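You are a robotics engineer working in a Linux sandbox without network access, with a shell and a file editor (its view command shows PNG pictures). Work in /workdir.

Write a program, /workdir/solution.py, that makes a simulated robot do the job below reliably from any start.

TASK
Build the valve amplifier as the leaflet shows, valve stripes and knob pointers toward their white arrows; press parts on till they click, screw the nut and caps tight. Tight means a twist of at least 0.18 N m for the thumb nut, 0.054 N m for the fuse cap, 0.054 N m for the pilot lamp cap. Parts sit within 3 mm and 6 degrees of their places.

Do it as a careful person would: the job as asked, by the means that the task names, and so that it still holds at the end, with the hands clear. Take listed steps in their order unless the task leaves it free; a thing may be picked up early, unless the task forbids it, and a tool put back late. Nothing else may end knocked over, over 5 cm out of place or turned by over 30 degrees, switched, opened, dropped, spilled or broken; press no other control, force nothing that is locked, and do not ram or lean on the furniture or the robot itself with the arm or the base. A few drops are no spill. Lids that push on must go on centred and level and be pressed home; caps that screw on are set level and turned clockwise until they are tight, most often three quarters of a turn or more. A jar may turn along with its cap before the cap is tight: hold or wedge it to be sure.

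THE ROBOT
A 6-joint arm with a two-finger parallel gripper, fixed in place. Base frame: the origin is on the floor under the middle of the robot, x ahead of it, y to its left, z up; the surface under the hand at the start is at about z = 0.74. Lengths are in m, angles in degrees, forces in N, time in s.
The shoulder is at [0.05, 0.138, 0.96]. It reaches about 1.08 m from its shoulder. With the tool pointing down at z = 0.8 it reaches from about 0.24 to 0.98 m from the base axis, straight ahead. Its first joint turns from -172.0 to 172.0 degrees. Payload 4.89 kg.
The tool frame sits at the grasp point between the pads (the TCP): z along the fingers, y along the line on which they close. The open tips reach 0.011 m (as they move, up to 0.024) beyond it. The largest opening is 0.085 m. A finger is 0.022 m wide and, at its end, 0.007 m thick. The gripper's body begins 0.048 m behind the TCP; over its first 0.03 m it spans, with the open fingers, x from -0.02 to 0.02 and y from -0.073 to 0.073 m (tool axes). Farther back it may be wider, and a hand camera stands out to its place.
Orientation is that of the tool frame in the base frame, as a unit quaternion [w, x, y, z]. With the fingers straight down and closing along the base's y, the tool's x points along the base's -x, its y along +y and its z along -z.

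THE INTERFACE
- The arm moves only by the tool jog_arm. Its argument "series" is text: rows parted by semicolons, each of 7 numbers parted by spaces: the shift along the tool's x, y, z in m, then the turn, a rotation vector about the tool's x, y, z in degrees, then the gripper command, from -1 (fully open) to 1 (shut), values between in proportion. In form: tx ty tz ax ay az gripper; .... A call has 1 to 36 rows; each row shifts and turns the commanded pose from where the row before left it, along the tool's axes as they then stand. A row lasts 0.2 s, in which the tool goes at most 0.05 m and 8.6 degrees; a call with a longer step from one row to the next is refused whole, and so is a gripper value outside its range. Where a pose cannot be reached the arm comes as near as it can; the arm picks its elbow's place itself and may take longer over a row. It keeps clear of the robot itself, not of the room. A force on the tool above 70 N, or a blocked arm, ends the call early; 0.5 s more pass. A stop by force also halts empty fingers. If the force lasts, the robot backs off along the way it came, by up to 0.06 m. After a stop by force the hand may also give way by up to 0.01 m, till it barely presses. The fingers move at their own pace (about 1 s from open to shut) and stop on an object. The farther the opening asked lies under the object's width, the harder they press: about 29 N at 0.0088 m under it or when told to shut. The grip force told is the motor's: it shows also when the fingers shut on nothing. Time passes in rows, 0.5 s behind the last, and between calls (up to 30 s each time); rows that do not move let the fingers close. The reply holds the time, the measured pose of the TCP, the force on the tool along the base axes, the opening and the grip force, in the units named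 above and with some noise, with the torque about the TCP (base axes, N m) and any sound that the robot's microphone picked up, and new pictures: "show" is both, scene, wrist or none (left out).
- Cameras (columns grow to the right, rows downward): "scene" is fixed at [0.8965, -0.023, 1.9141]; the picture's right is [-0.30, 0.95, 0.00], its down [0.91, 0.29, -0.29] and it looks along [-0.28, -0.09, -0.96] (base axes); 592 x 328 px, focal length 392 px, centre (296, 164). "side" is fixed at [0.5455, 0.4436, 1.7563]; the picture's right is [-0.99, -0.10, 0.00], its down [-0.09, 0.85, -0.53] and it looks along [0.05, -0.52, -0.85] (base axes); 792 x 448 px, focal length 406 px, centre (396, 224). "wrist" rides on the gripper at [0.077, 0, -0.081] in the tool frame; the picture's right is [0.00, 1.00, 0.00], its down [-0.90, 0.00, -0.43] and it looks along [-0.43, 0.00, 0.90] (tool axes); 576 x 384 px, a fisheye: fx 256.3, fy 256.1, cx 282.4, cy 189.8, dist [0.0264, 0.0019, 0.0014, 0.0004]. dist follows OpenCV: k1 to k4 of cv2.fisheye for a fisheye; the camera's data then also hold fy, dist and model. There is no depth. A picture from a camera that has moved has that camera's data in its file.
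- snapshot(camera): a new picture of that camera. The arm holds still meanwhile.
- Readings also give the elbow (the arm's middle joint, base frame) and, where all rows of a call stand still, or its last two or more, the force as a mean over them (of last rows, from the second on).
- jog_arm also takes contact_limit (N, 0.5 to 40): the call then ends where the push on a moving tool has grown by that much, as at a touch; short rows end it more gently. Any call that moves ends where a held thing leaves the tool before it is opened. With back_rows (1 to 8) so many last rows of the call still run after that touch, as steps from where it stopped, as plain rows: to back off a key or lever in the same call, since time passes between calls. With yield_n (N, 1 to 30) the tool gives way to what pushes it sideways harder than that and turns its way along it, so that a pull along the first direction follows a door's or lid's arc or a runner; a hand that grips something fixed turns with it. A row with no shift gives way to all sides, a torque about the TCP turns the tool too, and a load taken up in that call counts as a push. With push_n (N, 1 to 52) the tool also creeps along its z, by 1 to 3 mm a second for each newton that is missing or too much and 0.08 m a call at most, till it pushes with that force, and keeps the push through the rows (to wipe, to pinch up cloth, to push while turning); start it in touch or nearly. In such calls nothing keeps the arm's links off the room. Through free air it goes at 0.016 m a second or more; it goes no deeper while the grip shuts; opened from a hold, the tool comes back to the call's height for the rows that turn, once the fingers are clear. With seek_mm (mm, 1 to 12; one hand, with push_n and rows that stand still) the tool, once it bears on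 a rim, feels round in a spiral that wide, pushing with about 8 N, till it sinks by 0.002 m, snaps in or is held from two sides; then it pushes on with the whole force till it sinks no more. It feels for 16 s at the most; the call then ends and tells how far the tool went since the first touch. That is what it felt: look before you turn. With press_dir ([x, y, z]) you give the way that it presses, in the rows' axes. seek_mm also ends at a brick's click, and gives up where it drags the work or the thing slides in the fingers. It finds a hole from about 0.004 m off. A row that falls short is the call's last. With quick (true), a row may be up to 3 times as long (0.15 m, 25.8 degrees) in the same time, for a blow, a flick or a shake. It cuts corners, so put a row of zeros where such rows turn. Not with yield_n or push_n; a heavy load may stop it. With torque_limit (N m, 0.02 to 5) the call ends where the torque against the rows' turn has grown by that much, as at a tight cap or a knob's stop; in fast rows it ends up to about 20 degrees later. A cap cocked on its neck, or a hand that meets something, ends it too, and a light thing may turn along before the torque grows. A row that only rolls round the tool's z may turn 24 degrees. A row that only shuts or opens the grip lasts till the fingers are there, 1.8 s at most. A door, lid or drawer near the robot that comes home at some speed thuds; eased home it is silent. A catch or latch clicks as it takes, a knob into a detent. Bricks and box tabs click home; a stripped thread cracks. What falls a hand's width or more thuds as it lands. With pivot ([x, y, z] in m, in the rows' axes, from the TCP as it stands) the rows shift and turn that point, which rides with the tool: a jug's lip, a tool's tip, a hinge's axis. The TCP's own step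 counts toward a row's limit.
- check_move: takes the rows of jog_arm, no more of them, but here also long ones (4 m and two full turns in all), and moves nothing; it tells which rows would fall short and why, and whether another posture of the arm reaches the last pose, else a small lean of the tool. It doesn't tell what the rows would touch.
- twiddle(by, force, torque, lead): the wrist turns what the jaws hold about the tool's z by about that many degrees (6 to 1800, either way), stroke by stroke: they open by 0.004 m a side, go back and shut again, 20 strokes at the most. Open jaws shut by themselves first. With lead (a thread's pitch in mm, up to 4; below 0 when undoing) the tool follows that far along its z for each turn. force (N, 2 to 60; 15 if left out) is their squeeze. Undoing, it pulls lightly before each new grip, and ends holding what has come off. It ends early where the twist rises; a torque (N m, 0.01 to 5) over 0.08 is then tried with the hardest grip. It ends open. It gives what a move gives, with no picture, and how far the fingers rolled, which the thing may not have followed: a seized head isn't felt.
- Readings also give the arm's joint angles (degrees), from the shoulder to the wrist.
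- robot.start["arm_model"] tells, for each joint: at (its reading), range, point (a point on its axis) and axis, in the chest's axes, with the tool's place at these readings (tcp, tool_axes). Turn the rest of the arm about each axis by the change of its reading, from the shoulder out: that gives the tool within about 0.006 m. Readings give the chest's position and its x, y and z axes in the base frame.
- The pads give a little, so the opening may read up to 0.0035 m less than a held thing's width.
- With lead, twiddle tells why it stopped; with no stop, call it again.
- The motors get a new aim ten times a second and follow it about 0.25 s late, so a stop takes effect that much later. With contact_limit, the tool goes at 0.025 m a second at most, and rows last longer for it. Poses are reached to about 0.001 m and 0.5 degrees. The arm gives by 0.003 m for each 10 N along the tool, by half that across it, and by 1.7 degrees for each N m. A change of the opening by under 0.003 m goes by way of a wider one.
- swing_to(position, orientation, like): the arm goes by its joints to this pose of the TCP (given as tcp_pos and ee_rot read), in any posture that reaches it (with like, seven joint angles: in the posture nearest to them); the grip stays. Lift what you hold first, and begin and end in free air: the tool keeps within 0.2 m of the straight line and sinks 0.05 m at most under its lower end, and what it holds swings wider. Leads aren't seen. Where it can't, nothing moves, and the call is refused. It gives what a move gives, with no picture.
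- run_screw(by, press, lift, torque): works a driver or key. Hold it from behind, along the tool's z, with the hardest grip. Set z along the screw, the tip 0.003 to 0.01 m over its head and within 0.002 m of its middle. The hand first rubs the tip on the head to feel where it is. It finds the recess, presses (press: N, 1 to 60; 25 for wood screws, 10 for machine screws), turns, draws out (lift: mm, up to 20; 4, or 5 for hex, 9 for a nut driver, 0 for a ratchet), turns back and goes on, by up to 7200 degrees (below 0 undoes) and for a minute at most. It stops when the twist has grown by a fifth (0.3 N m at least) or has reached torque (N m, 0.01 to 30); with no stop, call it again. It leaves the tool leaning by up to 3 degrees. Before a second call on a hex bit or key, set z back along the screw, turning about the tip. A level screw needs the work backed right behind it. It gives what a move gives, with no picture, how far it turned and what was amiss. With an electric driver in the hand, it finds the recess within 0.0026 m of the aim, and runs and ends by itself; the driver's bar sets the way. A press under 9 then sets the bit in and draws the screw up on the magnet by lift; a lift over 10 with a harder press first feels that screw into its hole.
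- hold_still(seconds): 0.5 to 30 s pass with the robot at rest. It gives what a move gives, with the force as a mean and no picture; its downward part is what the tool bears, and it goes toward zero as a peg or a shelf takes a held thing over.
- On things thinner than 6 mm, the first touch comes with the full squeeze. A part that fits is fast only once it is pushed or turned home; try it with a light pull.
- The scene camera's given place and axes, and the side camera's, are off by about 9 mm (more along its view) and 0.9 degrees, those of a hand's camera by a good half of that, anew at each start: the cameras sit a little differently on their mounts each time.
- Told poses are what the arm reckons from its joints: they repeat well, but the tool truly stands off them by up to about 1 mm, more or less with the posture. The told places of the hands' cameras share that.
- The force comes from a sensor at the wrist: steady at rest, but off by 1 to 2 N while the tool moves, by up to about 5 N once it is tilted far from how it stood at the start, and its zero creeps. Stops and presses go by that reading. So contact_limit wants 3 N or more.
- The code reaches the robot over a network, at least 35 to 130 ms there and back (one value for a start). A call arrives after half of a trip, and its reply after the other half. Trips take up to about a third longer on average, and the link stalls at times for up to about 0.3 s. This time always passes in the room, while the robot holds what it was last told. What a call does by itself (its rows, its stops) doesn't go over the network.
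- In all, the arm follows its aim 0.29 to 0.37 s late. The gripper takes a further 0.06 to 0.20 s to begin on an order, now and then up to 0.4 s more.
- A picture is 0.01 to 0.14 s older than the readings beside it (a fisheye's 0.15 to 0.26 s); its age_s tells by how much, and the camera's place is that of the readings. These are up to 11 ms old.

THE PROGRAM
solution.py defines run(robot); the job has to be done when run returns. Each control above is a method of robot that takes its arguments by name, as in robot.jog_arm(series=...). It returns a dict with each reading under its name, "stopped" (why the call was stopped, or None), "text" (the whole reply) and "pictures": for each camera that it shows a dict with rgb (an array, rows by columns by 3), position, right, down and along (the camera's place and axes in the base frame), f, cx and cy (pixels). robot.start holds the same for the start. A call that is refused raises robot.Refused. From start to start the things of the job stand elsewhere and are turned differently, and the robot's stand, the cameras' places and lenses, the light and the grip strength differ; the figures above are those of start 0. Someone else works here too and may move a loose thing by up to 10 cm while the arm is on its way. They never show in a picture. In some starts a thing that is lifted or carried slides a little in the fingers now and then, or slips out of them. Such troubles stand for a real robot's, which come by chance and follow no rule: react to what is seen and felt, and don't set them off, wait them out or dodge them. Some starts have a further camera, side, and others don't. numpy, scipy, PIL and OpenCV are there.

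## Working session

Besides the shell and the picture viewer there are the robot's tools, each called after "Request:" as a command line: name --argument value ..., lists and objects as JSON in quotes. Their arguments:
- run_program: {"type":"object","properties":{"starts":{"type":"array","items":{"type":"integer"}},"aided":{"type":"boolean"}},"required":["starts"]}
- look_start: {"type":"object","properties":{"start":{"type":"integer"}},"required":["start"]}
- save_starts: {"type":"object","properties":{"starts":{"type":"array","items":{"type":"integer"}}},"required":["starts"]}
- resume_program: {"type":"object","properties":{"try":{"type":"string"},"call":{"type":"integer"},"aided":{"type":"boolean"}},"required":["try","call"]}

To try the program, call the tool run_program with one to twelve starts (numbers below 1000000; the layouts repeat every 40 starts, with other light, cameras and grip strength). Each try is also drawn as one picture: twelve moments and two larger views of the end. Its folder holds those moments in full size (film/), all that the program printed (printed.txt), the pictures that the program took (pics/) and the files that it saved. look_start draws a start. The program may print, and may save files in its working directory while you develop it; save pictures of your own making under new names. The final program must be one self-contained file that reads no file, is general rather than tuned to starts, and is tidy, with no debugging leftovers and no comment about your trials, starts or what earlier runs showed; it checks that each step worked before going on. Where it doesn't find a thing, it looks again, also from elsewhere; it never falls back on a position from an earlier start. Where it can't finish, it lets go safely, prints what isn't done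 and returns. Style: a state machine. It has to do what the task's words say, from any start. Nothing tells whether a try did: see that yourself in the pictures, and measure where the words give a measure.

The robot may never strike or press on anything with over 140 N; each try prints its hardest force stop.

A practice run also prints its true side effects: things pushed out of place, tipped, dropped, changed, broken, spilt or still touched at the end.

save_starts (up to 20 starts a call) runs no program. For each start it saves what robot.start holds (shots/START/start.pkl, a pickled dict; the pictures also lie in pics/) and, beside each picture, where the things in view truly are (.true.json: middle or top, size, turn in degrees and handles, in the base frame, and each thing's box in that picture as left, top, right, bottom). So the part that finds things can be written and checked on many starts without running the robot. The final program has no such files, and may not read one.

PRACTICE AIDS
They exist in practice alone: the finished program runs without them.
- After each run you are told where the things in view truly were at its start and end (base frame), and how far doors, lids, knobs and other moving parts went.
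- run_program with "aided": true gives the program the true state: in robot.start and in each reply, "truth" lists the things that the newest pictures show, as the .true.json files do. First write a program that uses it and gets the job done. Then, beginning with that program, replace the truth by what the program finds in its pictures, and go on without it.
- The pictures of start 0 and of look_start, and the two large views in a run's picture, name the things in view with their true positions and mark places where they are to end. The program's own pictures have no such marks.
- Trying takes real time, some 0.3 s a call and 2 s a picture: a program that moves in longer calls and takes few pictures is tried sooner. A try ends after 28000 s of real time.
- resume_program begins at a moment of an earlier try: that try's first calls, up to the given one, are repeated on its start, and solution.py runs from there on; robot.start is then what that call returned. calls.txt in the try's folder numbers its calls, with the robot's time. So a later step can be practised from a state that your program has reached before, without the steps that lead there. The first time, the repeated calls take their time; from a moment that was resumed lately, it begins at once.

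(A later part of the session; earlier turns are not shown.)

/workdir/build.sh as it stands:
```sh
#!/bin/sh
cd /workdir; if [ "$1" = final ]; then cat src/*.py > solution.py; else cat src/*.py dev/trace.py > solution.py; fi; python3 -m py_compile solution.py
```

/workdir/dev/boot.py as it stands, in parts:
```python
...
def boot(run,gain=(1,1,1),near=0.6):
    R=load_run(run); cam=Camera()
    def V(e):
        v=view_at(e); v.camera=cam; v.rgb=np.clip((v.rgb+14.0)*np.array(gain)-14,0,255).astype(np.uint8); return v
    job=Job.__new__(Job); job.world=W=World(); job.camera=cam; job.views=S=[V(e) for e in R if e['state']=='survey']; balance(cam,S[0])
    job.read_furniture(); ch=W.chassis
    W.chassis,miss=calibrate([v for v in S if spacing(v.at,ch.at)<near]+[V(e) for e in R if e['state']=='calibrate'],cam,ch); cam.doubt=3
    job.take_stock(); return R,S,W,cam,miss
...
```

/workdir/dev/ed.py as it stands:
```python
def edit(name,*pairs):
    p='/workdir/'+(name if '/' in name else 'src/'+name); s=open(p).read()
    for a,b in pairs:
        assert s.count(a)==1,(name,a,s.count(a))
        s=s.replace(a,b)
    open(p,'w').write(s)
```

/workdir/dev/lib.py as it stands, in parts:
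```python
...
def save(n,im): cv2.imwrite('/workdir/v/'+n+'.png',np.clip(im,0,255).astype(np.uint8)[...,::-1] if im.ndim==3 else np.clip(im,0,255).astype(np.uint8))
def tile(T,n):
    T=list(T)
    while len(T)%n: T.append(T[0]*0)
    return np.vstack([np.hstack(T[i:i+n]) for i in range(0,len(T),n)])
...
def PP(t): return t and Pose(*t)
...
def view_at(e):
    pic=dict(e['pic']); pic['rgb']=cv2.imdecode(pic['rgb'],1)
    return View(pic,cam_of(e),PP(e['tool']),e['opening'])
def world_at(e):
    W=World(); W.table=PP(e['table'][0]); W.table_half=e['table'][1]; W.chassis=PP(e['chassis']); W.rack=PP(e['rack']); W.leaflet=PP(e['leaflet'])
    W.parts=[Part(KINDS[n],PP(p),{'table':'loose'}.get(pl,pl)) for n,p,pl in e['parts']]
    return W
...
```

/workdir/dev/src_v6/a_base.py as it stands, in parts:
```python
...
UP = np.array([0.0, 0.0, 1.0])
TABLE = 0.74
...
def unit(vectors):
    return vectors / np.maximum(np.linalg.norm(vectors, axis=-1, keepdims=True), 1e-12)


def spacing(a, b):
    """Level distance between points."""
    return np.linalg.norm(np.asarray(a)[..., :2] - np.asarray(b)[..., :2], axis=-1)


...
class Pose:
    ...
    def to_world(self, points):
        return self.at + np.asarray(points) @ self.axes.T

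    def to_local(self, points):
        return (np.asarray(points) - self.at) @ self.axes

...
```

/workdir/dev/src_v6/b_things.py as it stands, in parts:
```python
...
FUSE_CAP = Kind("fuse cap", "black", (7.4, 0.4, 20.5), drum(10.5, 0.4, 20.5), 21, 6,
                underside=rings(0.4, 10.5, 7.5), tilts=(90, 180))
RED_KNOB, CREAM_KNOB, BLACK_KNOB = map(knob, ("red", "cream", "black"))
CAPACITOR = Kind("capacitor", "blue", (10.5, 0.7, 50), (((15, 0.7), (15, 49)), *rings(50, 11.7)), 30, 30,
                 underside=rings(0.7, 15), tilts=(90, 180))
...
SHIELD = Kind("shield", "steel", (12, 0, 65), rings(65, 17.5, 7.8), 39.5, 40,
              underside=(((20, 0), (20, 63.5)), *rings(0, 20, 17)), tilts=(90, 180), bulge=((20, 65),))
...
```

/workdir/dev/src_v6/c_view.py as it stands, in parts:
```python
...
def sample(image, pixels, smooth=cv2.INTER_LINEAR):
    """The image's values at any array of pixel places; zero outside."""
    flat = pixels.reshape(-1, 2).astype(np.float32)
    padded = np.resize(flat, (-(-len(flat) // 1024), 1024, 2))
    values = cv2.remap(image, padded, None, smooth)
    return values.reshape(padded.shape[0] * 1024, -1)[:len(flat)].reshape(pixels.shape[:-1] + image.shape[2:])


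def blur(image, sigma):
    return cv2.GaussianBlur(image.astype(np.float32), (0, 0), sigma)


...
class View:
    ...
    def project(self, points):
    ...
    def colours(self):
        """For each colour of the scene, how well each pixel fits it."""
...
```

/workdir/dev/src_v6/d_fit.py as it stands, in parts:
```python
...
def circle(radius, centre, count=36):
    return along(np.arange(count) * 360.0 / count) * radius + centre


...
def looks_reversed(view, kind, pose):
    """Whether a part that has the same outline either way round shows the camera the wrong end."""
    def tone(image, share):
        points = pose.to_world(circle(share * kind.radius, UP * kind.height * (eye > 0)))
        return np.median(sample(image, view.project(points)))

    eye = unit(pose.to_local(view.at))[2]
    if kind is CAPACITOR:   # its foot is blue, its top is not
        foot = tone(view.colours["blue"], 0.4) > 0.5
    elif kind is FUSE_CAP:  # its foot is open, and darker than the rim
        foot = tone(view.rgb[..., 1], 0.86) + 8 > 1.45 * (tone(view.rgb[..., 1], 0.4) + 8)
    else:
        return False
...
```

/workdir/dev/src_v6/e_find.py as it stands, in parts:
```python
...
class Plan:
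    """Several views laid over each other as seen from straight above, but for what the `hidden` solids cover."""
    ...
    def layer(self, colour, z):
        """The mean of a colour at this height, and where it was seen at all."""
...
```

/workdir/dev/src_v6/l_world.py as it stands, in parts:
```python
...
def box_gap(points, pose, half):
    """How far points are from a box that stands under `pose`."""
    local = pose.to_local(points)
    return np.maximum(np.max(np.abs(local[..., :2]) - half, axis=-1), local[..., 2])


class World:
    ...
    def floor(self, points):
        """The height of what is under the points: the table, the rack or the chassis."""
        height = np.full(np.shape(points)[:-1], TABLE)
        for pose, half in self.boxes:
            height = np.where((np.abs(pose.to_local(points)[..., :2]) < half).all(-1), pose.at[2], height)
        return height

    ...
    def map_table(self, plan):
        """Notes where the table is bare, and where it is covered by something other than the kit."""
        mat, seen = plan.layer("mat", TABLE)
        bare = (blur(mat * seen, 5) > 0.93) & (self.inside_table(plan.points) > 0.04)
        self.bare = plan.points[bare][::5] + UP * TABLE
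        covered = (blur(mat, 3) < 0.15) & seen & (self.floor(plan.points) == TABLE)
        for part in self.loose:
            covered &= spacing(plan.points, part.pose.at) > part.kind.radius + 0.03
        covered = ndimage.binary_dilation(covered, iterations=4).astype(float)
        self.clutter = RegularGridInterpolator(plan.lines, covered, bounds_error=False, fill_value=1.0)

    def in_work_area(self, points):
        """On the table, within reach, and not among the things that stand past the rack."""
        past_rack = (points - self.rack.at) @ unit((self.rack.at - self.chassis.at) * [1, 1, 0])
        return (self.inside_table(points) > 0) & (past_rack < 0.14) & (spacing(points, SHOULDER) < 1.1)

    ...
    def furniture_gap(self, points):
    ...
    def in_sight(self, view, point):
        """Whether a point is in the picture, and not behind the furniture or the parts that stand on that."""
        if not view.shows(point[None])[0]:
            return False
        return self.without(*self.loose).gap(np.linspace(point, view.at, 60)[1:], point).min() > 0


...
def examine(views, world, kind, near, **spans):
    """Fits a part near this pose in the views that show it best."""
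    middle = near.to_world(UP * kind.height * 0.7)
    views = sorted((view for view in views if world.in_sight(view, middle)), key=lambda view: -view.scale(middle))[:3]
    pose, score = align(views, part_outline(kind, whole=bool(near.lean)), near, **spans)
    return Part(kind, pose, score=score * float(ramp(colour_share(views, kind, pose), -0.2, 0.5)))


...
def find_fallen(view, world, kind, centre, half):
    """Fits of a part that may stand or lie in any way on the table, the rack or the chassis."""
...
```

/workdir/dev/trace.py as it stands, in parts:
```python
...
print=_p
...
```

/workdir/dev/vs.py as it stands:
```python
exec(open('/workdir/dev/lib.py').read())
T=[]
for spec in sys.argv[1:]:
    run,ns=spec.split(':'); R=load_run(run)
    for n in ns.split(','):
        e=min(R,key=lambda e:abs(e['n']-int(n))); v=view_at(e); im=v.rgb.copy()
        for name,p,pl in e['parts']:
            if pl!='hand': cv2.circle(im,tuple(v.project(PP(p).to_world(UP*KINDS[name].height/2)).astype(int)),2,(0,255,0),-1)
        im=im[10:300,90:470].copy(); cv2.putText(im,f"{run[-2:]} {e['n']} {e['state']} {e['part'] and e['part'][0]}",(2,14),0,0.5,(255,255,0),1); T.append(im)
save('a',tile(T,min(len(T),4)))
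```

```bash
cd /workdir && cat src/a_base.py src/c_view.py src/m_arm.py; cat dev/trace.py
```

```text
"""Builds the valve amplifier: a state machine over the steps of the leaflet.

Every part is found in the pictures of the hand camera, gripped from above, measured
again in the fingers, and fitted under force control. Lengths are in metres and angles
in degrees, except where a table says millimetres.
"""
import copy
import itertools
from collections import Counter
from contextlib import suppress
from dataclasses import dataclass, field, replace
from functools import cached_property, lru_cache

import cv2
import numpy as np
from scipy import ndimage
from scipy.interpolate import RegularGridInterpolator
from scipy.optimize import least_squares
from scipy.spatial.transform import Rotation

MM = 0.001
UP = np.array([0.0, 0.0, 1.0])
TABLE = 0.74


# ---------------------------------------------------------------- geometry

def wrap(angle):
    return (angle + 180.0) % 360.0 - 180.0


def heading(vector):
    return float(np.degrees(np.arctan2(vector[1], vector[0])))


def along(angle):
    """Level unit vector (or vectors) with this heading."""
    a = np.radians(angle)
    return np.stack([np.cos(a), np.sin(a), np.zeros_like(a)], -1)


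def unit(vectors):
    return vectors / np.maximum(np.linalg.norm(vectors, axis=-1, keepdims=True), 1e-12)


def spacing(a, b):
    """Level distance between points."""
    return np.linalg.norm(np.asarray(a)[..., :2] - np.asarray(b)[..., :2], axis=-1)


def turn_z(angle):
    return np.array([along(angle), along(angle + 90.0), UP]).T


def ramp(value, zero, one):
    return np.clip((value - zero) / (one - zero), 0, 1)


def grid(*ranges):
    """All combinations of the values given, one to a row."""
    return np.stack(np.meshgrid(*ranges, indexing="ij"), -1).reshape(-1, len(ranges))


def steps(half, step):
    """Values from -half to half."""
    return np.arange(-round(half / step), round(half / step) + 1) * step


@dataclass(frozen=True)
class Pose:
    """A place, and turns about the vertical (yaw), then the turned x axis (roll), then the turned y axis (lean)."""
    at: np.ndarray
    yaw: float = 0.0
    lean: float = 0.0
    roll: float = 0.0

    @property
    def angles(self):
        return np.array([self.yaw, self.lean, self.roll])

    @cached_property
    def axes(self):
        return Rotation.from_euler("ZXY", [self.yaw, self.roll, self.lean], degrees=True).as_matrix()

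    @property
    def tool_axes(self):
        """The axes of a tool in this pose: it points down, its camera toward -x."""
        return self.axes * [-1, 1, -1]

    def to_world(self, points):
        return self.at + np.asarray(points) @ self.axes.T

    def to_local(self, points):
        return (np.asarray(points) - self.at) @ self.axes

    def shifted(self, shift):
        return replace(self, at=self.at + shift)

    def raised(self, height):
        return self.shifted(UP * height)

    def at_height(self, z):
        return self.raised(z - self.at[2])


class Trouble(Exception):
    """A step did not go as it should."""


# ---------------------------------------------------------------- pictures

def sample(image, pixels, smooth=cv2.INTER_LINEAR):
    """The image's values at any array of pixel places; zero outside."""
    flat = pixels.reshape(-1, 2).astype(np.float32)
    padded = np.resize(flat, (-(-len(flat) // 1024), 1024, 2))
    values = cv2.remap(image, padded, None, smooth)
    return values.reshape(padded.shape[0] * 1024, -1)[:len(flat)].reshape(pixels.shape[:-1] + image.shape[2:])


def blur(image, sigma):
    return cv2.GaussianBlur(image.astype(np.float32), (0, 0), sigma)


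MAT_TINT = (-0.011, -0.086)   # in white light
TOE = 14                      # a pixel's value plus this is a power of the light that fell on it


@dataclass
class Camera:
    """What is learnt about the hand camera: the error of its mount, and the colour cast of its pictures."""
    mount: np.ndarray = field(default_factory=lambda: np.zeros(6))
    cast: np.ndarray = field(default_factory=lambda: np.zeros(2))
    doubt: int = 14   # in pixels, how far things may show from where they are reckoned to


class View:
    """A picture of the hand camera, taken with the tool at `tool`."""

    def __init__(self, picture, camera, tool, opening):
        self.camera, self.tool, self.opening = camera, tool, opening
        self.rgb = picture["rgb"]
        self.focal = np.array([picture["f"], picture.get("fy", picture["f"])])
        self.centre = np.array([picture["cx"], picture["cy"]])
        self.dist = picture["dist"]
        self.told_at = np.array(picture["position"])
        self.told_axes = Rotation.from_matrix(np.array([picture[k] for k in ("right", "down", "along")]).T).as_matrix()

    @property
    def at(self):
        return self.told_at + self.told_axes @ self.camera.mount[:3]

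    def project(self, points):
        axes = self.told_axes @ Rotation.from_rotvec(self.camera.mount[3:]).as_matrix()
        local = (points - self.at) @ axes
        radial = np.maximum(np.hypot(local[..., 0], local[..., 1]), 1e-9)
        angle = np.arctan2(radial, local[..., 2])
        a2, k = angle * angle, [float(value) for value in self.dist]
        bent = angle * (1 + a2 * (k[0] + a2 * (k[1] + a2 * (k[2] + a2 * k[3]))))
        return self.centre + self.focal * local[..., :2] * (bent / radial)[..., None]

    def scale(self, point):
        """Pixels to the metre at this point."""
        return self.focal[0] / np.linalg.norm(point - self.at)

    @cached_property
    def clear(self):
        """One where neither the hand nor the rim of the lens is in the way."""
        rows, columns = np.indices(self.rgb.shape[:2])
        mask = (np.hypot(columns - self.centre[0], rows - self.centre[1]) < 0.47 * self.rgb.shape[1]).astype(np.uint8)
        for low, high in finger_boxes(self.opening) + [PALM_BOX]:
            corners = self.project(self.tool.to_world(grid(*np.c_[low, high])))
            hull = cv2.convexHull(corners.astype(np.int32))
            cv2.fillConvexPoly(mask, hull, 0)
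            cv2.polylines(mask, [hull], True, 0, 2 * self.camera.doubt)
        return mask.astype(np.float32)

    def shows(self, points):
        return sample(self.clear, self.project(points)) > 0.99

    def tints(self):
        """Logarithms of red over green and of blue over green, both counted from the mat's, and of green."""
        rgb = blur(self.rgb, 0.7)
        balanced = (rgb + TOE) * np.exp(-np.insert(self.camera.cast, 1, 0), dtype=np.float32) - TOE
        balanced = np.maximum(balanced, rgb[..., 1:2] * (rgb > 250))   # a channel at its limit is no darker than green
        red, green, blue = np.moveaxis(np.log(np.maximum(balanced, 0) + 8), 2, 0)
        return red - green - MAT_TINT[0], blue - green - MAT_TINT[1], green

    @cached_property
    def colours(self):
        """For each colour of the scene, how well each pixel fits it."""
        u, v, green = self.tints()
        mat = ramp(np.hypot(u, v), 0.045, 0.02)
        weight = mat * self.clear + 1e-3
        light = green - blur(green * weight, 12) / blur(weight, 12)
        neutral = ramp(np.hypot(u - 0.02, v - 0.05), 0.11, 0.07)
        white = neutral * ramp(green - np.average(green, weights=weight), 0.1, 0.35)
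        colours = {
            "mat": mat,
            "teal": ramp(np.hypot(u + 0.17, v - 0.14), 0.11, 0.06),
            "wood": ramp(np.hypot(2 * (u - 0.31) * (self.rgb[..., 0] < 248), v + 0.53), 0.3, 0.18),
            "blue": ramp(v, 0.2, 0.4),
            "red": ramp(u, 0.15, 0.35) * ramp(v / np.maximum(u, 0.1), -0.45, -0.25),
            "copper": ramp(u, 0.38, 0.48) * ramp(v, -0.15, -0.3),
            "brown": ramp(u, 0.13, 0.26) * ramp(np.abs(v / np.maximum(u, 0.1) + 0.6), 0.55, 0.35),
            "brass": ramp(v, -0.2, -0.35) * ramp(u / np.maximum(-v, 0.1), 0.65, 0.45),
            "cream": ramp(np.hypot(u - 0.07, v + 0.13), 0.11, 0.06),
            "dark": ramp(light, -0.25, -0.55),
            "bakelite": ramp(u, -0.1, -0.04) * ramp(light, -0.25, -0.55),
            "black": ramp(np.hypot(u - 0.02, v - 0.05), 0.16, 0.1) * ramp(light, -0.25, -0.55),
            "steel": neutral * ramp(0.5 * u + v + 0.06 * np.abs(light), 0.015, 0.045),
            "hollow": ramp(np.hypot(u, v), 0.2, 0.12) * ramp(blur(light, 5) - light, 0.03, 0.25),
            "print": ramp(blur(white * np.abs(light - blur(light, 2)), 5), 0.005, 0.02) * (1 - mat),
        }
        return {name: image.astype(np.float32) for name, image in colours.items()}

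    @cached_property
    def edges(self):
        """The structure tensor, scaled so that faint edges count nearly as much as strong ones."""
        image = blur(self.rgb, 0.7)
        gx, gy = (cv2.Sobel(image, cv2.CV_32F, *order, scale=1 / 8) for order in ((1, 0), (0, 1)))
        tensor = np.dstack([(gx * gx).sum(2), (gx * gy).sum(2), (gy * gy).sum(2)])
        strongest = blur(cv2.dilate(tensor[..., 0] + tensor[..., 2], np.ones((5, 5))), 1.0)
        return tensor / (strongest + 60)[..., None]

    def edge_strength(self, points, normals):
        """From 0 to 1: how much of an edge with these normals lies at the points."""
        xx, xy, yy = np.moveaxis(sample(self.edges, self.project(points), cv2.INTER_CUBIC), -1, 0)
        nx, ny = normals.T
        across = xx * nx * nx + 2 * xy * nx * ny + yy * ny * ny
        return np.sqrt(np.maximum(3 * across - 2 * (xx + yy), 0))


def balance(camera, view):
    """Sets the camera's cast so that the commonest tint on the table in front of the robot is the mat's."""
    polar = grid(np.arange(0.4, 0.85, 0.01), np.arange(-45.0, 25.0))
    points = along(polar[:, 1]) * polar[:, :1] + TABLE * UP
    for _ in range(3):
        tints = sample(np.dstack(view.tints()[:2]), view.project(points[view.shows(points)]))
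        commonest = tints[::10][(np.linalg.norm(tints[::10, None] - tints, axis=2) < 0.02).sum(1).argmax()]
        camera.cast = camera.cast + np.median(tints[np.linalg.norm(tints - commonest, axis=1) < 0.04], axis=0)


class Arm:
    """Turns poses into rows for the robot. Every move starts from the pose last measured."""

    def __init__(self, robot):
        self.robot = robot
        self.reply = robot.start
        self.opening = FULL_OPENING
        self.sounds = []

    @property
    def axes(self):
        w, x, y, z = self.reply["ee_rot"]
        return Rotation.from_quat([x, y, z, w]).as_matrix()

    @property
    def width(self):
        return self.reply["gripper_width"]

    @property
    def laden(self):
        """Whether something keeps the fingers from shutting as far as they were told."""
        return self.width > self.opening + 0.004

    @property
    def pose(self):
        joints, axes = self.reply["joint angles"], self.axes
        near = joints[0] - joints[-1]
        yaw = near + wrap(heading(axes[:, 1]) - 90.0 - near)
        lean, roll = np.degrees([np.arctan2(axes[2, 0], -axes[2, 2]), np.arcsin(axes[2, 1])])
        return Pose(np.array(self.reply["tcp_pos"], float), yaw, lean, roll)

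    def call(self, control, **arguments):
        try:
            self.reply = getattr(self.robot, control)(**arguments)
        except self.robot.Refused as refusal:
            raise Trouble(f"the robot refused a call ({refusal})") from refusal
        if self.reply.get("heard"):
            self.sounds.append(str(self.reply["heard"]))
        if "left the tool" in (self.reply["stopped"] or ""):
            raise Trouble("the part has slipped out of the fingers")

    def send(self, rows, **options):
        grip = float(np.clip(1 - 2 * self.opening / FULL_OPENING, -1, 1))
        series = ";".join(" ".join(f"{value:.6f}" for value in (*row, grip)) for row in rows)
        self.call("jog_arm", series=series, **options)

    def follow(self, poses, **options):
        """Goes through the poses, one to a row, and rests at the last. Tells whether it got there."""
        poses = [*poses, poses[-1]]
        at, axes = self.pose.at, self.axes
        for chunk in np.array_split(np.arange(len(poses)), -(-len(poses) // 36)):
            rows = []
            for pose in (poses[index] for index in chunk):
                turn = Rotation.from_matrix(axes.T @ pose.tool_axes).as_rotvec(degrees=True)
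                rows.append([*(pose.at - at) @ axes, *turn])
                at, axes = pose.at, pose.tool_axes
            self.send(rows, **options)
            skew = Rotation.from_matrix(axes.T @ self.axes).magnitude()
            if self.reply["stopped"] or np.linalg.norm(self.pose.at - at) > 0.012 or skew > 0.06:
                return False
        return True

    def move(self, pose, step=0.045, **options):
        return self.follow(between(self.pose, pose, step), **options)

    def settle(self, pose, **options):
        """Goes to a pose close by, and works off what the arm falls short of it."""
        for _ in range(3):
            if not self.move(pose, step=0.005, **options):
                return False
            if spacing(self.pose.at, pose.at) < 0.4 * MM and abs(self.pose.yaw - pose.yaw) < 0.5:
                break
        return True

    def grip(self, opening):
        self.opening = float(np.clip(opening, 0, FULL_OPENING))
        self.send([[0] * 6])

    def picture(self):
        self.send([[0] * 6] * 2, show="wrist")
        return self.reply["pictures"]["wrist"]


# ======== development trace
import pickle as _pk, time as _tm, traceback as _tb, sys as _sys
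_LOG=open('trace.txt','w'); _VIEWS=[]; _ST={'s':'','job':None}; _print=print
def _p(*a): _print(*a,file=_LOG,flush=True)
print=_p
def _f(v,s=1,n=1): return '['+' '.join(f'{x*s:.{n}f}' for x in v)+']'
_call=Arm.call
def call(self,control,**k):
    _call(self,control,**k); r=self.reply; j=_ST['job']; _ST['n']=_ST.get('n',0)+1
    if r['stopped'] or r.get('heard') or control!='jog_arm' or 'push_n' in k:
        ex=' '.join(f'{a.split()[-1]}={b}' for a,b in r.items() if a in('heard','fingers rolled') or 'since' in a or 'went' in a)
        why=(r['stopped'] or '').split('; the commanded')[0].replace('stopped in row','row').replace('the force on the tool changed by as much as was asked','touch')
        _p(f"      #{_ST['n']} {control[:3]}{' seek' if 'seek_mm' in k else ''} F{_f(r['force'])} w{r['gripper_width']*1e3:.1f} h{j.foot_height if j and j.held and j.world.chassis else 0:.1f}",why[:150],ex)
Arm.call=call
_settle=Arm.settle
def settle(self,pose,**k):
    n=_ST['n']; r=_settle(self,pose,**k); _p(f"      settle n{_ST['n']-n} e{_f(self.pose.at-pose.at,1e3)} {self.pose.yaw-pose.yaw:.1f} {self.pose.lean-pose.lean:.1f}"); return r
Arm.settle=settle
_fd=Job.feel_down
def feel_down(self,depth,step=0.002):
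    a=self.arm.pose; r=_fd(self,depth,step); _p(f'      down {depth*1e3:.1f} went{_f(self.arm.pose.at-a.at,1e3)}'); return r
Job.feel_down=feel_down
_look=Job.look
def look(self):
    v=_look(self); pic=dict(self.arm.reply['pictures']['wrist']); pic['rgb']=cv2.imencode('.png',pic['rgb'])[1]
    P=lambda p:p and (p.at,p.yaw,p.lean,p.roll)
    _VIEWS.append(dict(state=_ST['s'],n=_ST['n'],step=20-len(self.todo),pic=pic,tool=P(v.tool),opening=v.opening,held=P(self.held),part=self.part and (self.part.kind.name,P(self.part.pose),self.part.place),mount=self.camera.mount.copy(),cast=self.camera.cast,chassis=P(self.world.chassis),rack=P(self.world.rack),leaflet=P(self.world.leaflet),table=(P(self.world.table),self.world.table_half),parts=[(p.kind.name,P(p.pose),p.place) for p in self.world.parts],truth=self.arm.reply.get('truth')))
    return v
Job.look=look
_align=align
def align(views,outline,pose,**k):
    q,s=_align(views,outline,pose,**k)
    who=_sys._getframe(1).f_code.co_name
    if who in('measure_held','check','inspect_racked'): _p(f'      {who} d{_f(pose.to_local(q.at),1e3)} yaw{q.yaw-pose.yaw:.1f} lean{q.lean-pose.lean:.1f},{q.roll-pose.roll:.1f} s{s:.2f}')
    return q,s
_mark=read_mark
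def read_mark(view,kind,pose):
    a,c=_mark(view,kind,pose); _p(f'      mark {wrap(a-view.tool.yaw):.1f} c{c:.2f}'); return a,c
_rel=relocate
def relocate(view,ch,near):
    q=_rel(view,ch,near); _p('      relocate',q and f'd{_f(q.to_world(ch.to_local(near))-near,1e3)} yaw{q.yaw-ch.yaw:.2f}'); return q
def _run(self):
    _ST['job']=self; state=self.survey; t0=_tm.time(); log=Counter()
    while state:
        _ST['s']=n=state.__name__; a=self.arm; p=a.pose
        if n in('search','withdraw','regrip','set_down','make_room'): log[f'{20-len(self.todo)}{n}']+=1
        if n!='choose': _p(f"{20-len(self.todo)} {self.todo[0].kind.name if self.todo else ''} {n} #{_ST.get('n',0)} t{a.reply['clock']:.0f} r{_tm.time()-t0:.0f} at{_f(p.at,1,3)} y{p.yaw:.0f} l{p.lean:.0f} w{a.width*1e3:.1f}"+(f" h{self.foot_height:.1f} held{_f(self.held.at,1e3)}" if self.held else '')+(f" part{_f(self.part.pose.at,1,3)} s{self.part.score:.2f}" if n in('approach','pick') else ''))
        try: state=state()
        except Trouble as e:
            log[f'{20-len(self.todo)}{n}:{e}'[:70]]+=1; _p('   TROUBLE',e); state=self.report if n=='finish' else self.recover
        if n=='take_stock': _p('   stock',_f(self.camera.mount,1e3),' '.join(f'{p.kind.name}:{p.score:.2f}' for p in self.world.parts if p.place=='loose'))
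    _print('left',len(self.todo),self.faults,'; '.join(f'{k}*{v}' if v>1 else k for k,v in log.items())[:500] if 'PROB' not in globals() else '')
def run(robot):
    try: _run(Job(robot))
    finally: _pk.dump(_VIEWS,open('views.pkl','wb'))
```

```bash
cd /workdir && cat > dev/shield_rev.py <<'E'
exec(open('/workdir/dev/lib.py').read())
import os
out=[];T=[]
for d in sorted(glob.glob('runs/03[0-5]_*')):
    if not os.path.exists(d+'/views.pkl'): continue
    R=pickle.load(open(d+'/views.pkl','rb'))
    for e in R:
        if e['state']=='approach' and e['part'] and e['part'][0]=='shield':
            v=view_at(e); W=world_at(e); W.clutter=lambda p:np.zeros(p.shape[:-1])
            p=PP(e['part'][1])
            f=examine([v],W,SHIELD,p,x=0.008,y=0.008,yaw=15 if p.lean%180 else 0)
            pose=f.pose; eye=unit(pose.to_local(v.at))[2]
            def tone(share):
                pts=pose.to_world(circle(share*SHIELD.radius,UP*SHIELD.height*(eye>0)))
                return np.median(sample(v.rgb[...,1],v.project(pts)))+8
            if f.score>0.25: out.append((tone(0.62)/tone(0.2),d[5:],e['n'],pose.lean,eye,f.score,tone(0.62),tone(0.2),tone(0.94)))
out.sort()
for o in out[:30]: print('%.2f %s %d l%.0f eye%.2f s%.2f %.0f %.0f %.0f'%o)
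print(len(out),np.percentile([o[0] for o in out],[30,50,90]))
E
python3 dev/shield_rev.py
```

```text
0.54 034_start59 683 l90 eye0.55 s0.29 96 178 84
0.74 034_start59 638 l90 eye0.15 s0.48 113 153 94
0.79 034_start59 739 l90 eye0.28 s0.51 86 108 69
0.82 035_start70 671 l90 eye0.88 s0.35 119 146 106
0.86 035_start64 588 l90 eye-0.26 s0.38 98 114 81
0.87 035_start64 600 l90 eye0.28 s0.43 105 121 91
0.87 035_start59 479 l90 eye0.88 s0.41 79 90 80
0.90 034_start59 696 l90 eye0.88 s0.36 42 46 65
0.93 035_start67 550 l0 eye0.92 s0.48 46 50 222
0.93 035_start66 911 l0 eye0.94 s0.65 40 43 163
0.94 035_start70 618 l90 eye-0.25 s0.29 120 128 109
0.94 033_start57 696 l90 eye0.26 s0.45 94 100 96
0.94 031_start62 411 l90 eye0.26 s0.49 98 104 91
0.96 035_start67 465 l90 eye0.27 s0.50 94 97 82
0.97 033_start57 656 l0 eye0.91 s0.34 52 54 82
1.01 034_start75 590 l90 eye0.29 s0.49 88 87 88
1.01 034_start64 557 l90 eye0.89 s0.41 79 78 83
1.01 035_start67 535 l90 eye0.28 s0.50 103 102 101
1.02 033_start57 810 l180 eye-1.00 s0.32 65 64 91
1.02 035_start66 870 l0 eye0.92 s0.63 44 42 146
1.03 034_start59 726 l90 eye0.54 s0.40 89 86 90
1.04 033_start57 860 l180 eye-1.00 s0.31 69 66 90
1.05 033_start57 797 l180 eye-1.00 s0.31 64 61 88
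1.05 033_start57 784 l180 eye-1.00 s0.31 64 60 88
1.05 033_start57 823 l180 eye-1.00 s0.31 63 60 86
1.05 033_start57 836 l180 eye-1.00 s0.31 63 60 100
1.06 033_start57 848 l180 eye-1.00 s0.31 57 54 81
1.06 033_start57 755 l180 eye-1.00 s0.31 66 62 94
1.06 034_start59 711 l0 eye0.93 s0.37 44 41 106
1.07 033_start57 748 l180 eye-1.00 s0.31 64 60 88
167 [2.71271277 3.         5.54019608]
```

```bash
cd /workdir && sed -i 's/for o in out\[:30\]/for o in [o for o in out if abs(o[4])>0.3][:52]/' dev/shield_rev.py && python3 dev/shield_rev.py | cut -c1-70 | tail -38
```

```text
1.05 033_start57 836 l180 eye-1.00 s0.31 63 60 100
1.06 033_start57 848 l180 eye-1.00 s0.31 57 54 81
1.06 033_start57 755 l180 eye-1.00 s0.31 66 62 94
1.06 034_start59 711 l0 eye0.93 s0.37 44 41 106
1.07 033_start57 748 l180 eye-1.00 s0.31 64 60 88
1.09 035_start66 858 l90 eye0.87 s0.30 42 38 66
1.09 035_start67 581 l0 eye0.92 s0.47 52 48 118
1.10 033_start57 872 l180 eye-1.00 s0.31 68 62 98
1.14 035_start66 816 l90 eye0.89 s0.42 96 84 90
1.15 031_start63 396 l90 eye0.89 s0.42 100 86 80
1.17 033_start61 922 l90 eye0.41 s0.36 62 53 74
1.18 033_start61 932 l90 eye0.90 s0.47 79 67 80
1.41 033_start57 650 l0 eye0.92 s0.46 65 46 97
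1.45 033_start57 635 l0 eye0.92 s0.51 58 40 97
1.59 035_start67 522 l90 eye-0.61 s0.43 90 57 96
1.65 033_start57 643 l0 eye0.92 s0.51 65 40 86
2.46 030_start51 383 l0 eye0.69 s0.58 114 46 121
2.62 032_start76 410 l0 eye0.93 s0.68 120 46 108
2.66 035_start67 478 l0 eye0.93 s0.75 114 43 93
2.67 031_start63 411 l0 eye0.92 s0.71 128 48 106
2.69 033_start61 875 l0 eye0.92 s0.58 113 42 106
2.71 033_start61 907 l0 eye0.92 s0.69 108 40 99
2.71 034_start76 546 l0 eye0.93 s0.64 128 47 116
2.72 031_start62 425 l0 eye0.91 s0.59 117 43 116
2.74 034_start76 529 l0 eye0.93 s0.72 115 42 104
2.76 034_start64 544 l0 eye0.92 s0.63 100 36 92
2.80 034_start59 652 l0 eye0.93 s0.69 98 35 84
2.81 035_start64 640 l0 eye0.92 s0.61 108 38 103
2.81 032_start67 389 l0 eye0.92 s0.76 121 43 100
2.82 031_start64 424 l0 eye0.92 s0.62 112 40 101
2.83 032_start68 485 l0 eye0.92 s0.71 130 46 127
2.83 034_start75 603 l0 eye0.92 s0.66 114 40 101
2.83 035_start67 497 l0 eye0.92 s0.79 128 45 98
2.84 035_start70 641 l0 eye0.93 s0.82 128 45 97
2.86 034_start76 514 l0 eye0.93 s0.79 128 45 102
2.86 035_start66 844 l0 eye0.92 s0.72 126 44 101
2.87 032_start67 406 l0 eye0.93 s0.81 132 46 106
167 [2.71271277 3.         5.54019608]
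```

```bash
cd /workdir && cat dev/boot.py | head -60; echo ------; cat dev/mkslip.py
```

```text
# replays survey + calibration + stock on recorded views, with an optional extra cast
exec(open('/workdir/dev/lib.py').read())
import os
cv2.setNumThreads(1)
def boot(run,gain=(1,1,1),near=0.6):
    R=load_run(run); cam=Camera()
    def V(e):
        v=view_at(e); v.camera=cam; v.rgb=np.clip((v.rgb+14.0)*np.array(gain)-14,0,255).astype(np.uint8); return v
    job=Job.__new__(Job); job.world=W=World(); job.camera=cam; job.views=S=[V(e) for e in R if e['state']=='survey']; balance(cam,S[0])
    job.read_furniture(); ch=W.chassis
    W.chassis,miss=calibrate([v for v in S if spacing(v.at,ch.at)<near]+[V(e) for e in R if e['state']=='calibrate'],cam,ch); cam.doubt=3
    job.take_stock(); return R,S,W,cam,miss
if __name__=='__main__':
    gain=eval(os.environ.get('G','(1,1,1)'))
    for run in sys.argv[1:]:
        try: R,S,W,cam,miss=boot(run,gain,float(os.environ.get('NEAR',0.6)))
        except Trouble as t: print(run,'TROUBLE',t); continue
        old=world_at(R[-1]); L=W.leaflet; sc=sorted((p.score for p in W.loose),reverse=True)
        rel=W.table.to_local(L.at)
        print(run[4:].replace('start',''),f'n{len(sc)} top{np.mean(sc[:3]):.2f} leaf s{align(S,LEAFLET_OUTLINE,L)[1]:.2f} d{spacing(L.at,old.leaflet.at)*1e3:.0f},{wrap(L.yaw-old.leaflet.yaw):.0f} face{wrap(L.yaw+90-W.table.yaw):.0f} back{(W.table_half[0]-rel[0])*1e3:.0f} tab{np.abs(W.table_half-old.table_half).max()*1e3:.0f}',flush=True)
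------
import sys,os
os.system('/workdir/build.sh')
s=open('/workdir/solution.py').read()
x=open('/workdir/dev/xslip.py').read().replace("if _rng.random()<PROB:","if j.part.kind in LOOSE:").replace("self.tries['search']>=8","self.tries['search']>=12").replace("self.tries.clear(); self.part=None","self.tries.clear(); self.part=None; self.failed=[]; self.empty=[]")
s+=f'SEED={sys.argv[1]}; PROB=1.0\nSTEPS[:]=[s for s in STEPS if s.kind not in (BULB,FUSE,RECTIFIER,POWER_VALVE)]\n'+x
open('/workdir/solution.py','w').write(s)
```

```bash
cd /workdir && cat dev/xslip.py; ls dev; python3 dev/vs.py 035_start64:418,421,428,443 035_start70:417,421,425,430
```

```text
import os as _os
_rng=np.random.default_rng(int(_os.getcwd().split('start')[-1])+SEED); _D={'done':set(),'out':[]}
_follow=Arm.follow
def follow(self,poses,**k):
    j=_ST['job']; key=len(j.todo)
    if j.held and _ST['s']=='aim' and key not in _D['done'] and _sys._getframe(1).f_code.co_name=='travel':
        _D['done'].add(key)
        if _rng.random()<PROB:
            cut=int(min(len(poses),_rng.integers(1,len(poses)+3))); keep=self.opening
            _follow(self,poses[:cut]); self.opening=j.width+0.008
            rest=(poses[cut:]+[poses[-1]]*4)[:4]; _follow(self,[self.pose]+rest); self.opening=keep; self.send([[0]*6]*4,show='wrist')
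            kname=j.part.kind.name.split()[-1]
            tr=[t for t in self.reply.get('truth',[]) if kname in t['name'].split()[-1] and not any(p is not j.part and spacing(p.point(.5),t['centre'])<0.012 for p in j.world.parts)]
            tr=min(tr,key=lambda t:spacing(t['centre'],self.pose.at)) if tr else None
            _D['cur']=f"{20-key}{j.part.kind.name[:4]}:"+(f"{tr['tilt']}z{(tr['centre'][2]-TABLE)*1e3:.0f}" if tr else '?'); _p('   DROPPED',_D['cur'],tr)
            raise Trouble('test drop')
    return _follow(self,poses,**k)
Arm.follow=follow
def screw(self): return self.release
Job.screw=screw
def check(self):
    if self.step.fastening=='screw': self.tries['regrip']=9
    n=len(self.todo); s=_check(self)
    if len(self.todo)<n and _D.get('cur'): _D['out'].append(_D.pop('cur')+' ok')
    return s
_check=Job.check; Job.check=check
def search(self):
    if self.tries['search']>=8: return self.finish
    return _search(self)
_search=Job.search; Job.search=search
def finish(self):
    if self.todo:
        _D['out'].append(_D.pop('cur',f'{20-len(self.todo)}nodrop')+' FAIL'); _p('   GIVEUP')
        if self.held:
            try: self.set_down()
            except Trouble: self.let_go()
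        self.arm.move(lifted(self.arm.pose,1.0),step=0.02)
        k=self.todo.pop(0).kind; self.tries.clear(); self.part=None
        if k is TRANSFORMER: del self.todo[:2]
        if k is WASHER: del self.todo[:1]
        return self.choose
    _print(', '.join(_D['out'])); return _finish(self)
_finish=Job.finish; Job.finish=finish
boot.py
c1.py
corner.py
e1.py
e2.py
e3.py
e4.py
e5.py
e6.py
ed.py
expbase.py
fallen.py
fixed.pkl
held.py
hollow.py
kslide.pkl
kslide.py
leaf.py
leaf0.pkl
leaf1.pkl
leafrect.py
leafsum.py
lib.py
light.py
mem.py
mk.py
mkslip.py
old.py
rect.py
seg.py
sheet.py
shield_rev.py
slides.py
spins.py
src_v2
src_v3
src_v4
src_v5
src_v6
stat.py
stats.py
stock.py
t1.py
t10.py
t11.py
t12.py
t13.py
t14.py
t15.pkl
t15.py
t2.py
t3.py
t4.py
t5.py
t6.py
t7.py
t8.py
t9.py
t_kin.py
tr.sh
trace.py
tune.py
twin.pkl
twin.py
vc.py
vs.py
vslide.pkl
vslide.py
x1.py
xdrop.py
xskew.py
xslip.py
xwall.py
```

View /workdir/v/a.png

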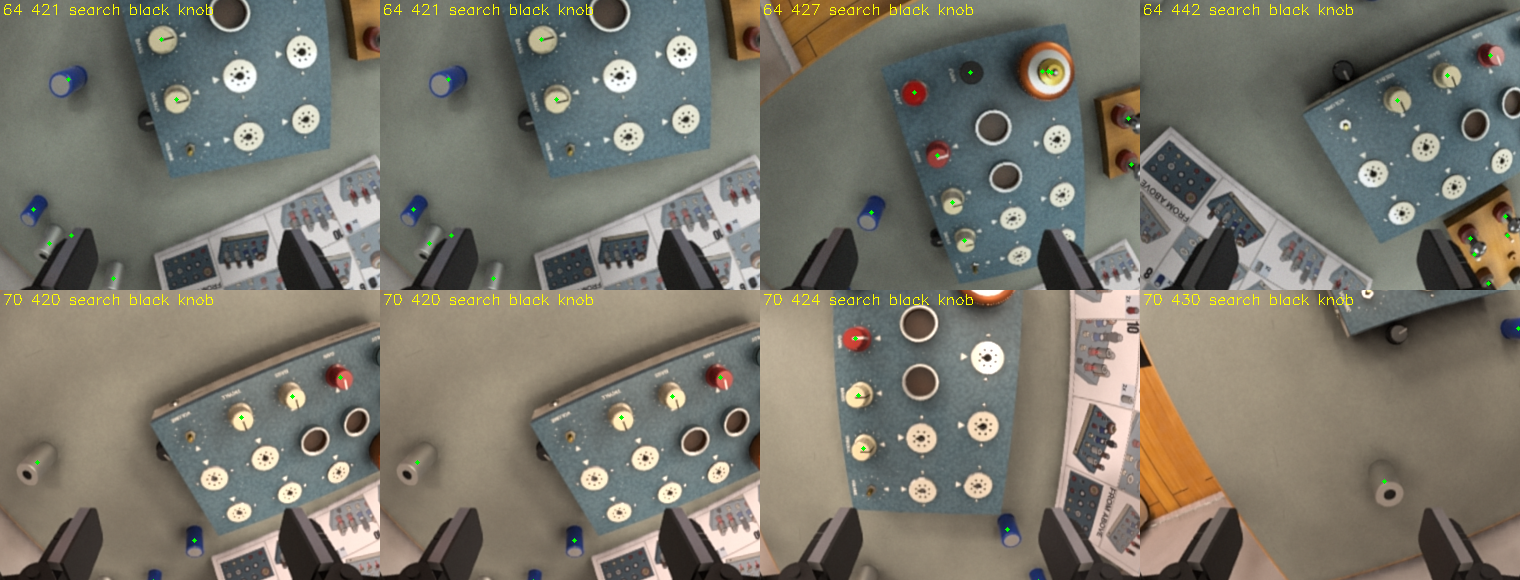

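```bash
cd /workdir && cat > dev/t16.py <<'E'
__name__='x'
exec(open('/workdir/dev/boot.py').read())
for run,ns,at in (('035_start70',(420,422,424,426,428,430,432,434,436,438,440),(0.571,-0.312)),('035_start64',(421,423,425,427,435,437,439,442,446,448,450),None)):
    R,S,W0,cam,miss=boot(run)
    seen=set()
    for e in R:
        if not(min(ns)-2<=e['n']<=max(ns)+2) or e['state'] not in('search','approach'): continue
        v=view_at(e); W=world_at(e); W.clutter=W0.clutter
        if at is None:
            tr=[t for x in R for t in (x['truth'] or []) if x['n']>420 and 'black' in t['name'] ]; 
            if not tr: tr=[t for x in R if 420<x['n']<450 for t in (x['truth'] or []) if 'knob' in t['name'] and t['centre'][2]<0.76]
            at=tr[0]['centre'][:2]; print(tr[0])
        p=np.array([*at,TABLE])
        f=find_fallen(v,W,BLACK_KNOB,p,0.1); b=max(f,key=lambda f:f.score,default=None)
        W.clutter=lambda p:np.zeros(p.shape[:-1])
        f=find_fallen(v,W,BLACK_KNOB,p,0.1); c=max(f,key=lambda f:f.score,default=None)
        d=lambda b: b and f'{b.score:.2f} l{b.pose.lean} d{spacing(b.pose.at,p)*1e3:.0f}'
        print(run,e['n'],e['state'],'sight',W.in_sight(v,p+UP*0.015),'clutter',W0.clutter(p[:2]),'gap',round(W.furniture_gap(p+UP*0.01)*1e3),d(b),'|',d(c),'| tool',v.tool.at.round(2))
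E
python3 dev/t16.py
```

```text
035_start70 420 search sight True clutter [1.] gap 17 0.13 l95.0 d8 | 0.13 l95.0 d8 | tool [ 0.51 -0.24  0.99]
035_start70 422 search sight True clutter [1.] gap 17 0.04 l95.0 d106 | 0.35 l180.0 d5 | tool [ 0.52 -0.29  0.99]
035_start70 424 search sight False clutter [1.] gap 17 None | None | tool [ 0.64 -0.17  0.99]
035_start70 426 search sight False clutter [1.] gap 17 0.05 l95.0 d69 | 0.05 l95.0 d69 | tool [ 0.41 -0.19  0.99]
035_start70 428 search sight True clutter [1.] gap 17 0.13 l95.0 d6 | 0.13 l95.0 d6 | tool [ 0.61 -0.43  0.99]
035_start70 430 search sight True clutter [1.] gap 17 None | 0.33 l180.0 d5 | tool [ 0.46 -0.37  0.99]
035_start70 432 search sight False clutter [1.] gap 17 None | None | tool [ 0.6  -0.01  0.99]
035_start70 434 search sight False clutter [1.] gap 17 None | None | tool [ 0.43 -0.05  0.99]
035_start70 436 search sight False clutter [1.] gap 17 None | None | tool [ 0.84 -0.17  0.99]
035_start70 438 search sight False clutter [1.] gap 17 None | None | tool [ 0.81 -0.39  0.99]
035_start70 440 search sight False clutter [1.] gap 17 None | None | tool [ 0.47 -0.57  0.99]Traceback (most recent call last):
  File "/workdir/dev/t16.py", line 12, in <module>
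    at=tr[0]['centre'][:2]; print(tr[0])
       ~~^^^
IndexError: list index out of range
```

```bash
cd /workdir && sed -n 1,75p src/e_find.py && cat > dev/t17.py <<'E'
__name__='x'
exec(open('/workdir/dev/boot.py').read())
T=[]
for run in sys.argv[1:]:
    R,S,W,cam,miss=boot(run)
    plan=Plan(S)
    v=S[0]
    im=np.zeros(plan.points.shape[:2]+(3,),np.float32); 
    for c in range(3):
        for v in S: v.colours['c']=v.rgb[...,c].astype(np.float32)
        im[...,c]=plan.layer('c',TABLE)[0]
    cl=W.clutter(plan.points[...,:2])>0.5
    work=W.in_work_area(plan.points)
    im[cl&work]=im[cl&work]*0.6+np.array([100,0,100]); im[~work]*=0.5
    T.append(cv2.resize(im[::-1,::-1],None,fx=1.5,fy=1.5))
save('a',tile(T,3))
E
python3 dev/t17.py 035_start70 035_start64 035_start66 035_start67 035_start59 035_start75
```

```text
# ---------------------------------------------------------------- finding things

class Plan:
    """Several views laid over each other as seen from straight above, but for what the `hidden` solids cover."""

    def __init__(self, views, centre=(0.62, -0.15), half=(0.55, 0.8), cell=0.005, hidden=()):
        self.views, self.cell = views, cell
        self.masks = [view.clear * (1 - silhouette(view, hidden)) for view in views]
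        self.lines = xs, ys = [middle + steps(size, cell) for middle, size in zip(centre, half)]
        self.points = grid(xs, ys, [0.0]).reshape(len(xs), len(ys), 3)
        self.levels = {}

    def layer(self, colour, z):
        """The mean of a colour at this height, and where it was seen at all."""
        if z not in self.levels:
            points, self.levels[z] = self.points + UP * z, []
            for view, mask in zip(self.views, self.masks):
                pixels = view.project(points).astype(np.float32)
                weight = sample(mask, pixels) / np.linalg.norm(points - view.at, axis=2) ** 2
                self.levels[z].append((view, pixels, weight))
        total = sum(weight for _, _, weight in self.levels[z])
        mean = sum(sample(view.colours[colour], pixels) * weight for view, pixels, weight in self.levels[z])
        return (mean / (total + 1e-6)).astype(np.float32), total > 0.1

    def spots(self, colour, z, size, allowed):
        """The places of patches of a colour with about this radius, the clearest first."""
        share = self.layer(colour, z)[0]
        response = blur(share, size / self.cell) - blur(share, 2.5 * size / self.cell)
        peaks = (response == ndimage.maximum_filter(response, 7)) & (response > 0.06) & allowed
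        return self.points[peaks][np.argsort(-response[peaks])]

    def match(self, template, z, allowed=True):
        """The best pose for a template of (colour, height, points, weight), and its score from -1 to 1."""
        layers = [np.where(seen, 2 * mean - 1, 0).astype(np.float32)
                  for mean, seen in (self.layer(colour, height) for colour, height, _, _ in template)]
        size = int(max(np.linalg.norm(points, axis=1).max() for _, _, points, _ in template) / self.cell) + 1
        total = sum(abs(weight) for *_, weight in template)
        best = (None, -1.0)
        for yaw in np.arange(0.0, 360.0, 4.0):
            score = 0
            for layer, (_, _, points, weight) in zip(layers, template):
                cells = np.round(points @ turn_z(yaw).T / self.cell).astype(int) + size
                kernel = np.zeros((2 * size + 1,) * 2, np.float32)
                np.add.at(kernel, (cells[:, 0], cells[:, 1]), weight / len(points) / total)
                score = score + cv2.filter2D(layer, -1, kernel, borderType=cv2.BORDER_CONSTANT)
            score = np.where(allowed, score, -1)
            if score.max() > best[1]:
                best = Pose(self.points.reshape(-1, 3)[score.argmax()] + UP * z, wrap(yaw)), float(score.max())
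        return best


def patch(x, y, half_x, half_y):
    """Points that fill a rectangle given in millimetres."""
    return grid(x + steps(half_x, 4), y + steps(half_y, 4), [0]) * MM


def border(half, margin):
    return subdivided(sides(rectangle(half + margin)), 4 * MM)[0]


def best_run(values):
    """The stretch with the greatest sum: its start, its end and that sum."""
    sums = np.r_[0, np.cumsum(values)]
    end = int(np.argmax(sums - np.minimum.accumulate(sums)))
    start = int(np.argmin(sums[:end + 1]))
    return start, end, sums[end] - sums[start]


def find_table(views):
    """The rectangle that the mat fills best: its middle, and half its sides."""
    plan = Plan(views, cell=0.006)
    mat, seen = plan.layer("mat", TABLE)
    points, gain = plan.points[seen], mat[seen] - 0.15
```

View /workdir/v/a.png

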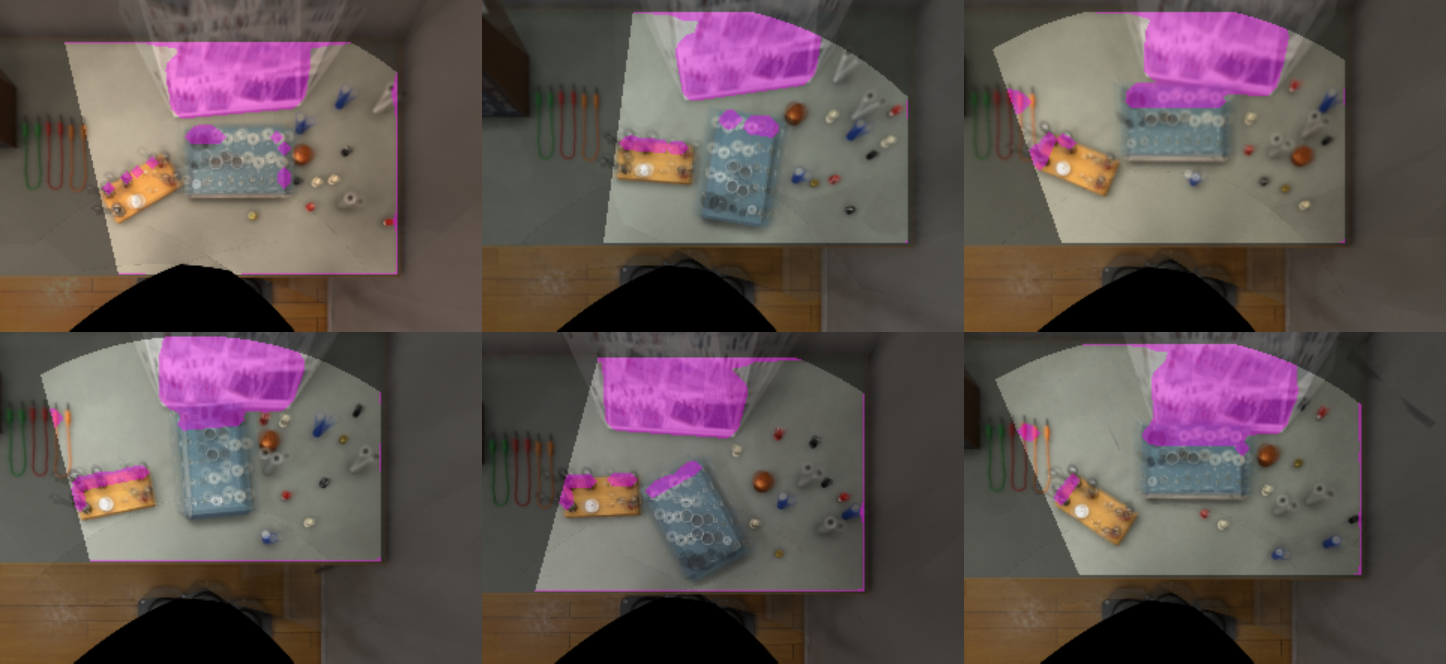

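```bash
cd /workdir && cat > /tmp/e.py <<'E'
exec(open('/workdir/dev/ed.py').read())
edit('l_world.py',("""        covered = (blur(mat, 3) < 0.15) & seen & (self.floor(plan.points) == TABLE)
""","""        covered = (blur(mat, 3) < 0.15) & seen
        for pose, half in self.boxes:   # these hide a strip of the table
            covered &= box_gap(plan.points, pose, half) > 0.07
"""))
edit('d_fit.py',("""    def tone(image, share):
        points = pose.to_world(circle(share * kind.radius, UP * kind.height * (eye > 0)))
        return np.median(sample(image, view.project(points)))

    eye = unit(pose.to_local(view.at))[2]
    if kind is CAPACITOR:   # its foot is blue, its top is not
        foot = tone(view.colours["blue"], 0.4) > 0.5
    elif kind is FUSE_CAP:  # its foot is open, and darker than the rim
        foot = tone(view.rgb[..., 1], 0.86) + 8 > 1.45 * (tone(view.rgb[..., 1], 0.4) + 8)
""","""    def tone(share, image=view.rgb[..., 1] + 8.0):
        points = pose.to_world(circle(share * kind.radius, UP * kind.height * (eye > 0)))
        return np.median(sample(image, view.project(points)))

    eye = unit(pose.to_local(view.at))[2]
    if kind is CAPACITOR:                           # its foot is blue, its top is not
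        foot = tone(0.4, view.colours["blue"]) > 0.5
    elif kind is FUSE_CAP:                          # its foot is open, and darker than the rim
        foot = tone(0.86) > 1.45 * tone(0.4)
    elif kind is SHIELD and not pose.lean % 180:    # its foot is dark all over, its top only in the middle
        foot = tone(0.62) < 1.9 * tone(0.2)
"""))
E
python3 /tmp/e.py && ./build.sh && python3 dev/t16.py 2>&1 | head -12 | cut -c1-120
```

```text
035_start70 420 search sight True clutter [0.] gap 17 0.13 l95.0 d8 | 0.13 l95.0 d8 | tool [ 0.51 -0.24  0.99]
035_start70 422 search sight True clutter [0.] gap 17 0.35 l180.0 d5 | 0.35 l180.0 d5 | tool [ 0.52 -0.29  0.99]
035_start70 424 search sight False clutter [0.] gap 17 None | None | tool [ 0.64 -0.17  0.99]
035_start70 426 search sight False clutter [0.] gap 17 0.05 l95.0 d69 | 0.05 l95.0 d69 | tool [ 0.41 -0.19  0.99]
035_start70 428 search sight True clutter [0.] gap 17 0.13 l95.0 d6 | 0.13 l95.0 d6 | tool [ 0.61 -0.43  0.99]
035_start70 430 search sight True clutter [0.] gap 17 0.33 l180.0 d5 | 0.33 l180.0 d5 | tool [ 0.46 -0.37  0.99]
035_start70 432 search sight False clutter [0.] gap 17 None | None | tool [ 0.6  -0.01  0.99]
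035_start70 434 search sight False clutter [0.] gap 17 None | None | tool [ 0.43 -0.05  0.99]
035_start70 436 search sight False clutter [0.] gap 17 None | None | tool [ 0.84 -0.17  0.99]
035_start70 438 search sight False clutter [0.] gap 17 None | None | tool [ 0.81 -0.39  0.99]
035_start70 440 search sight False clutter [0.] gap 17 None | None | tool [ 0.47 -0.57  0.99]
Traceback (most recent call last):
```

```bash
cd /workdir && ls runs/035_start70 | head; grep -rn "^SEED" runs/035_start70/*.py 2>/dev/null | head -2
```

```text
calls.txt
film
film.png
pics
printed.txt
solution.py
trace.txt
views.pkl
2042:SEED=11; PROB=1.0
```

```bash
cd /workdir && python3 dev/mkslip.py 11 && tail -3 solution.py
```

```text
        return self.choose
    _print(', '.join(_D['out'])); return _finish(self)
_finish=Job.finish; Job.finish=finish
```

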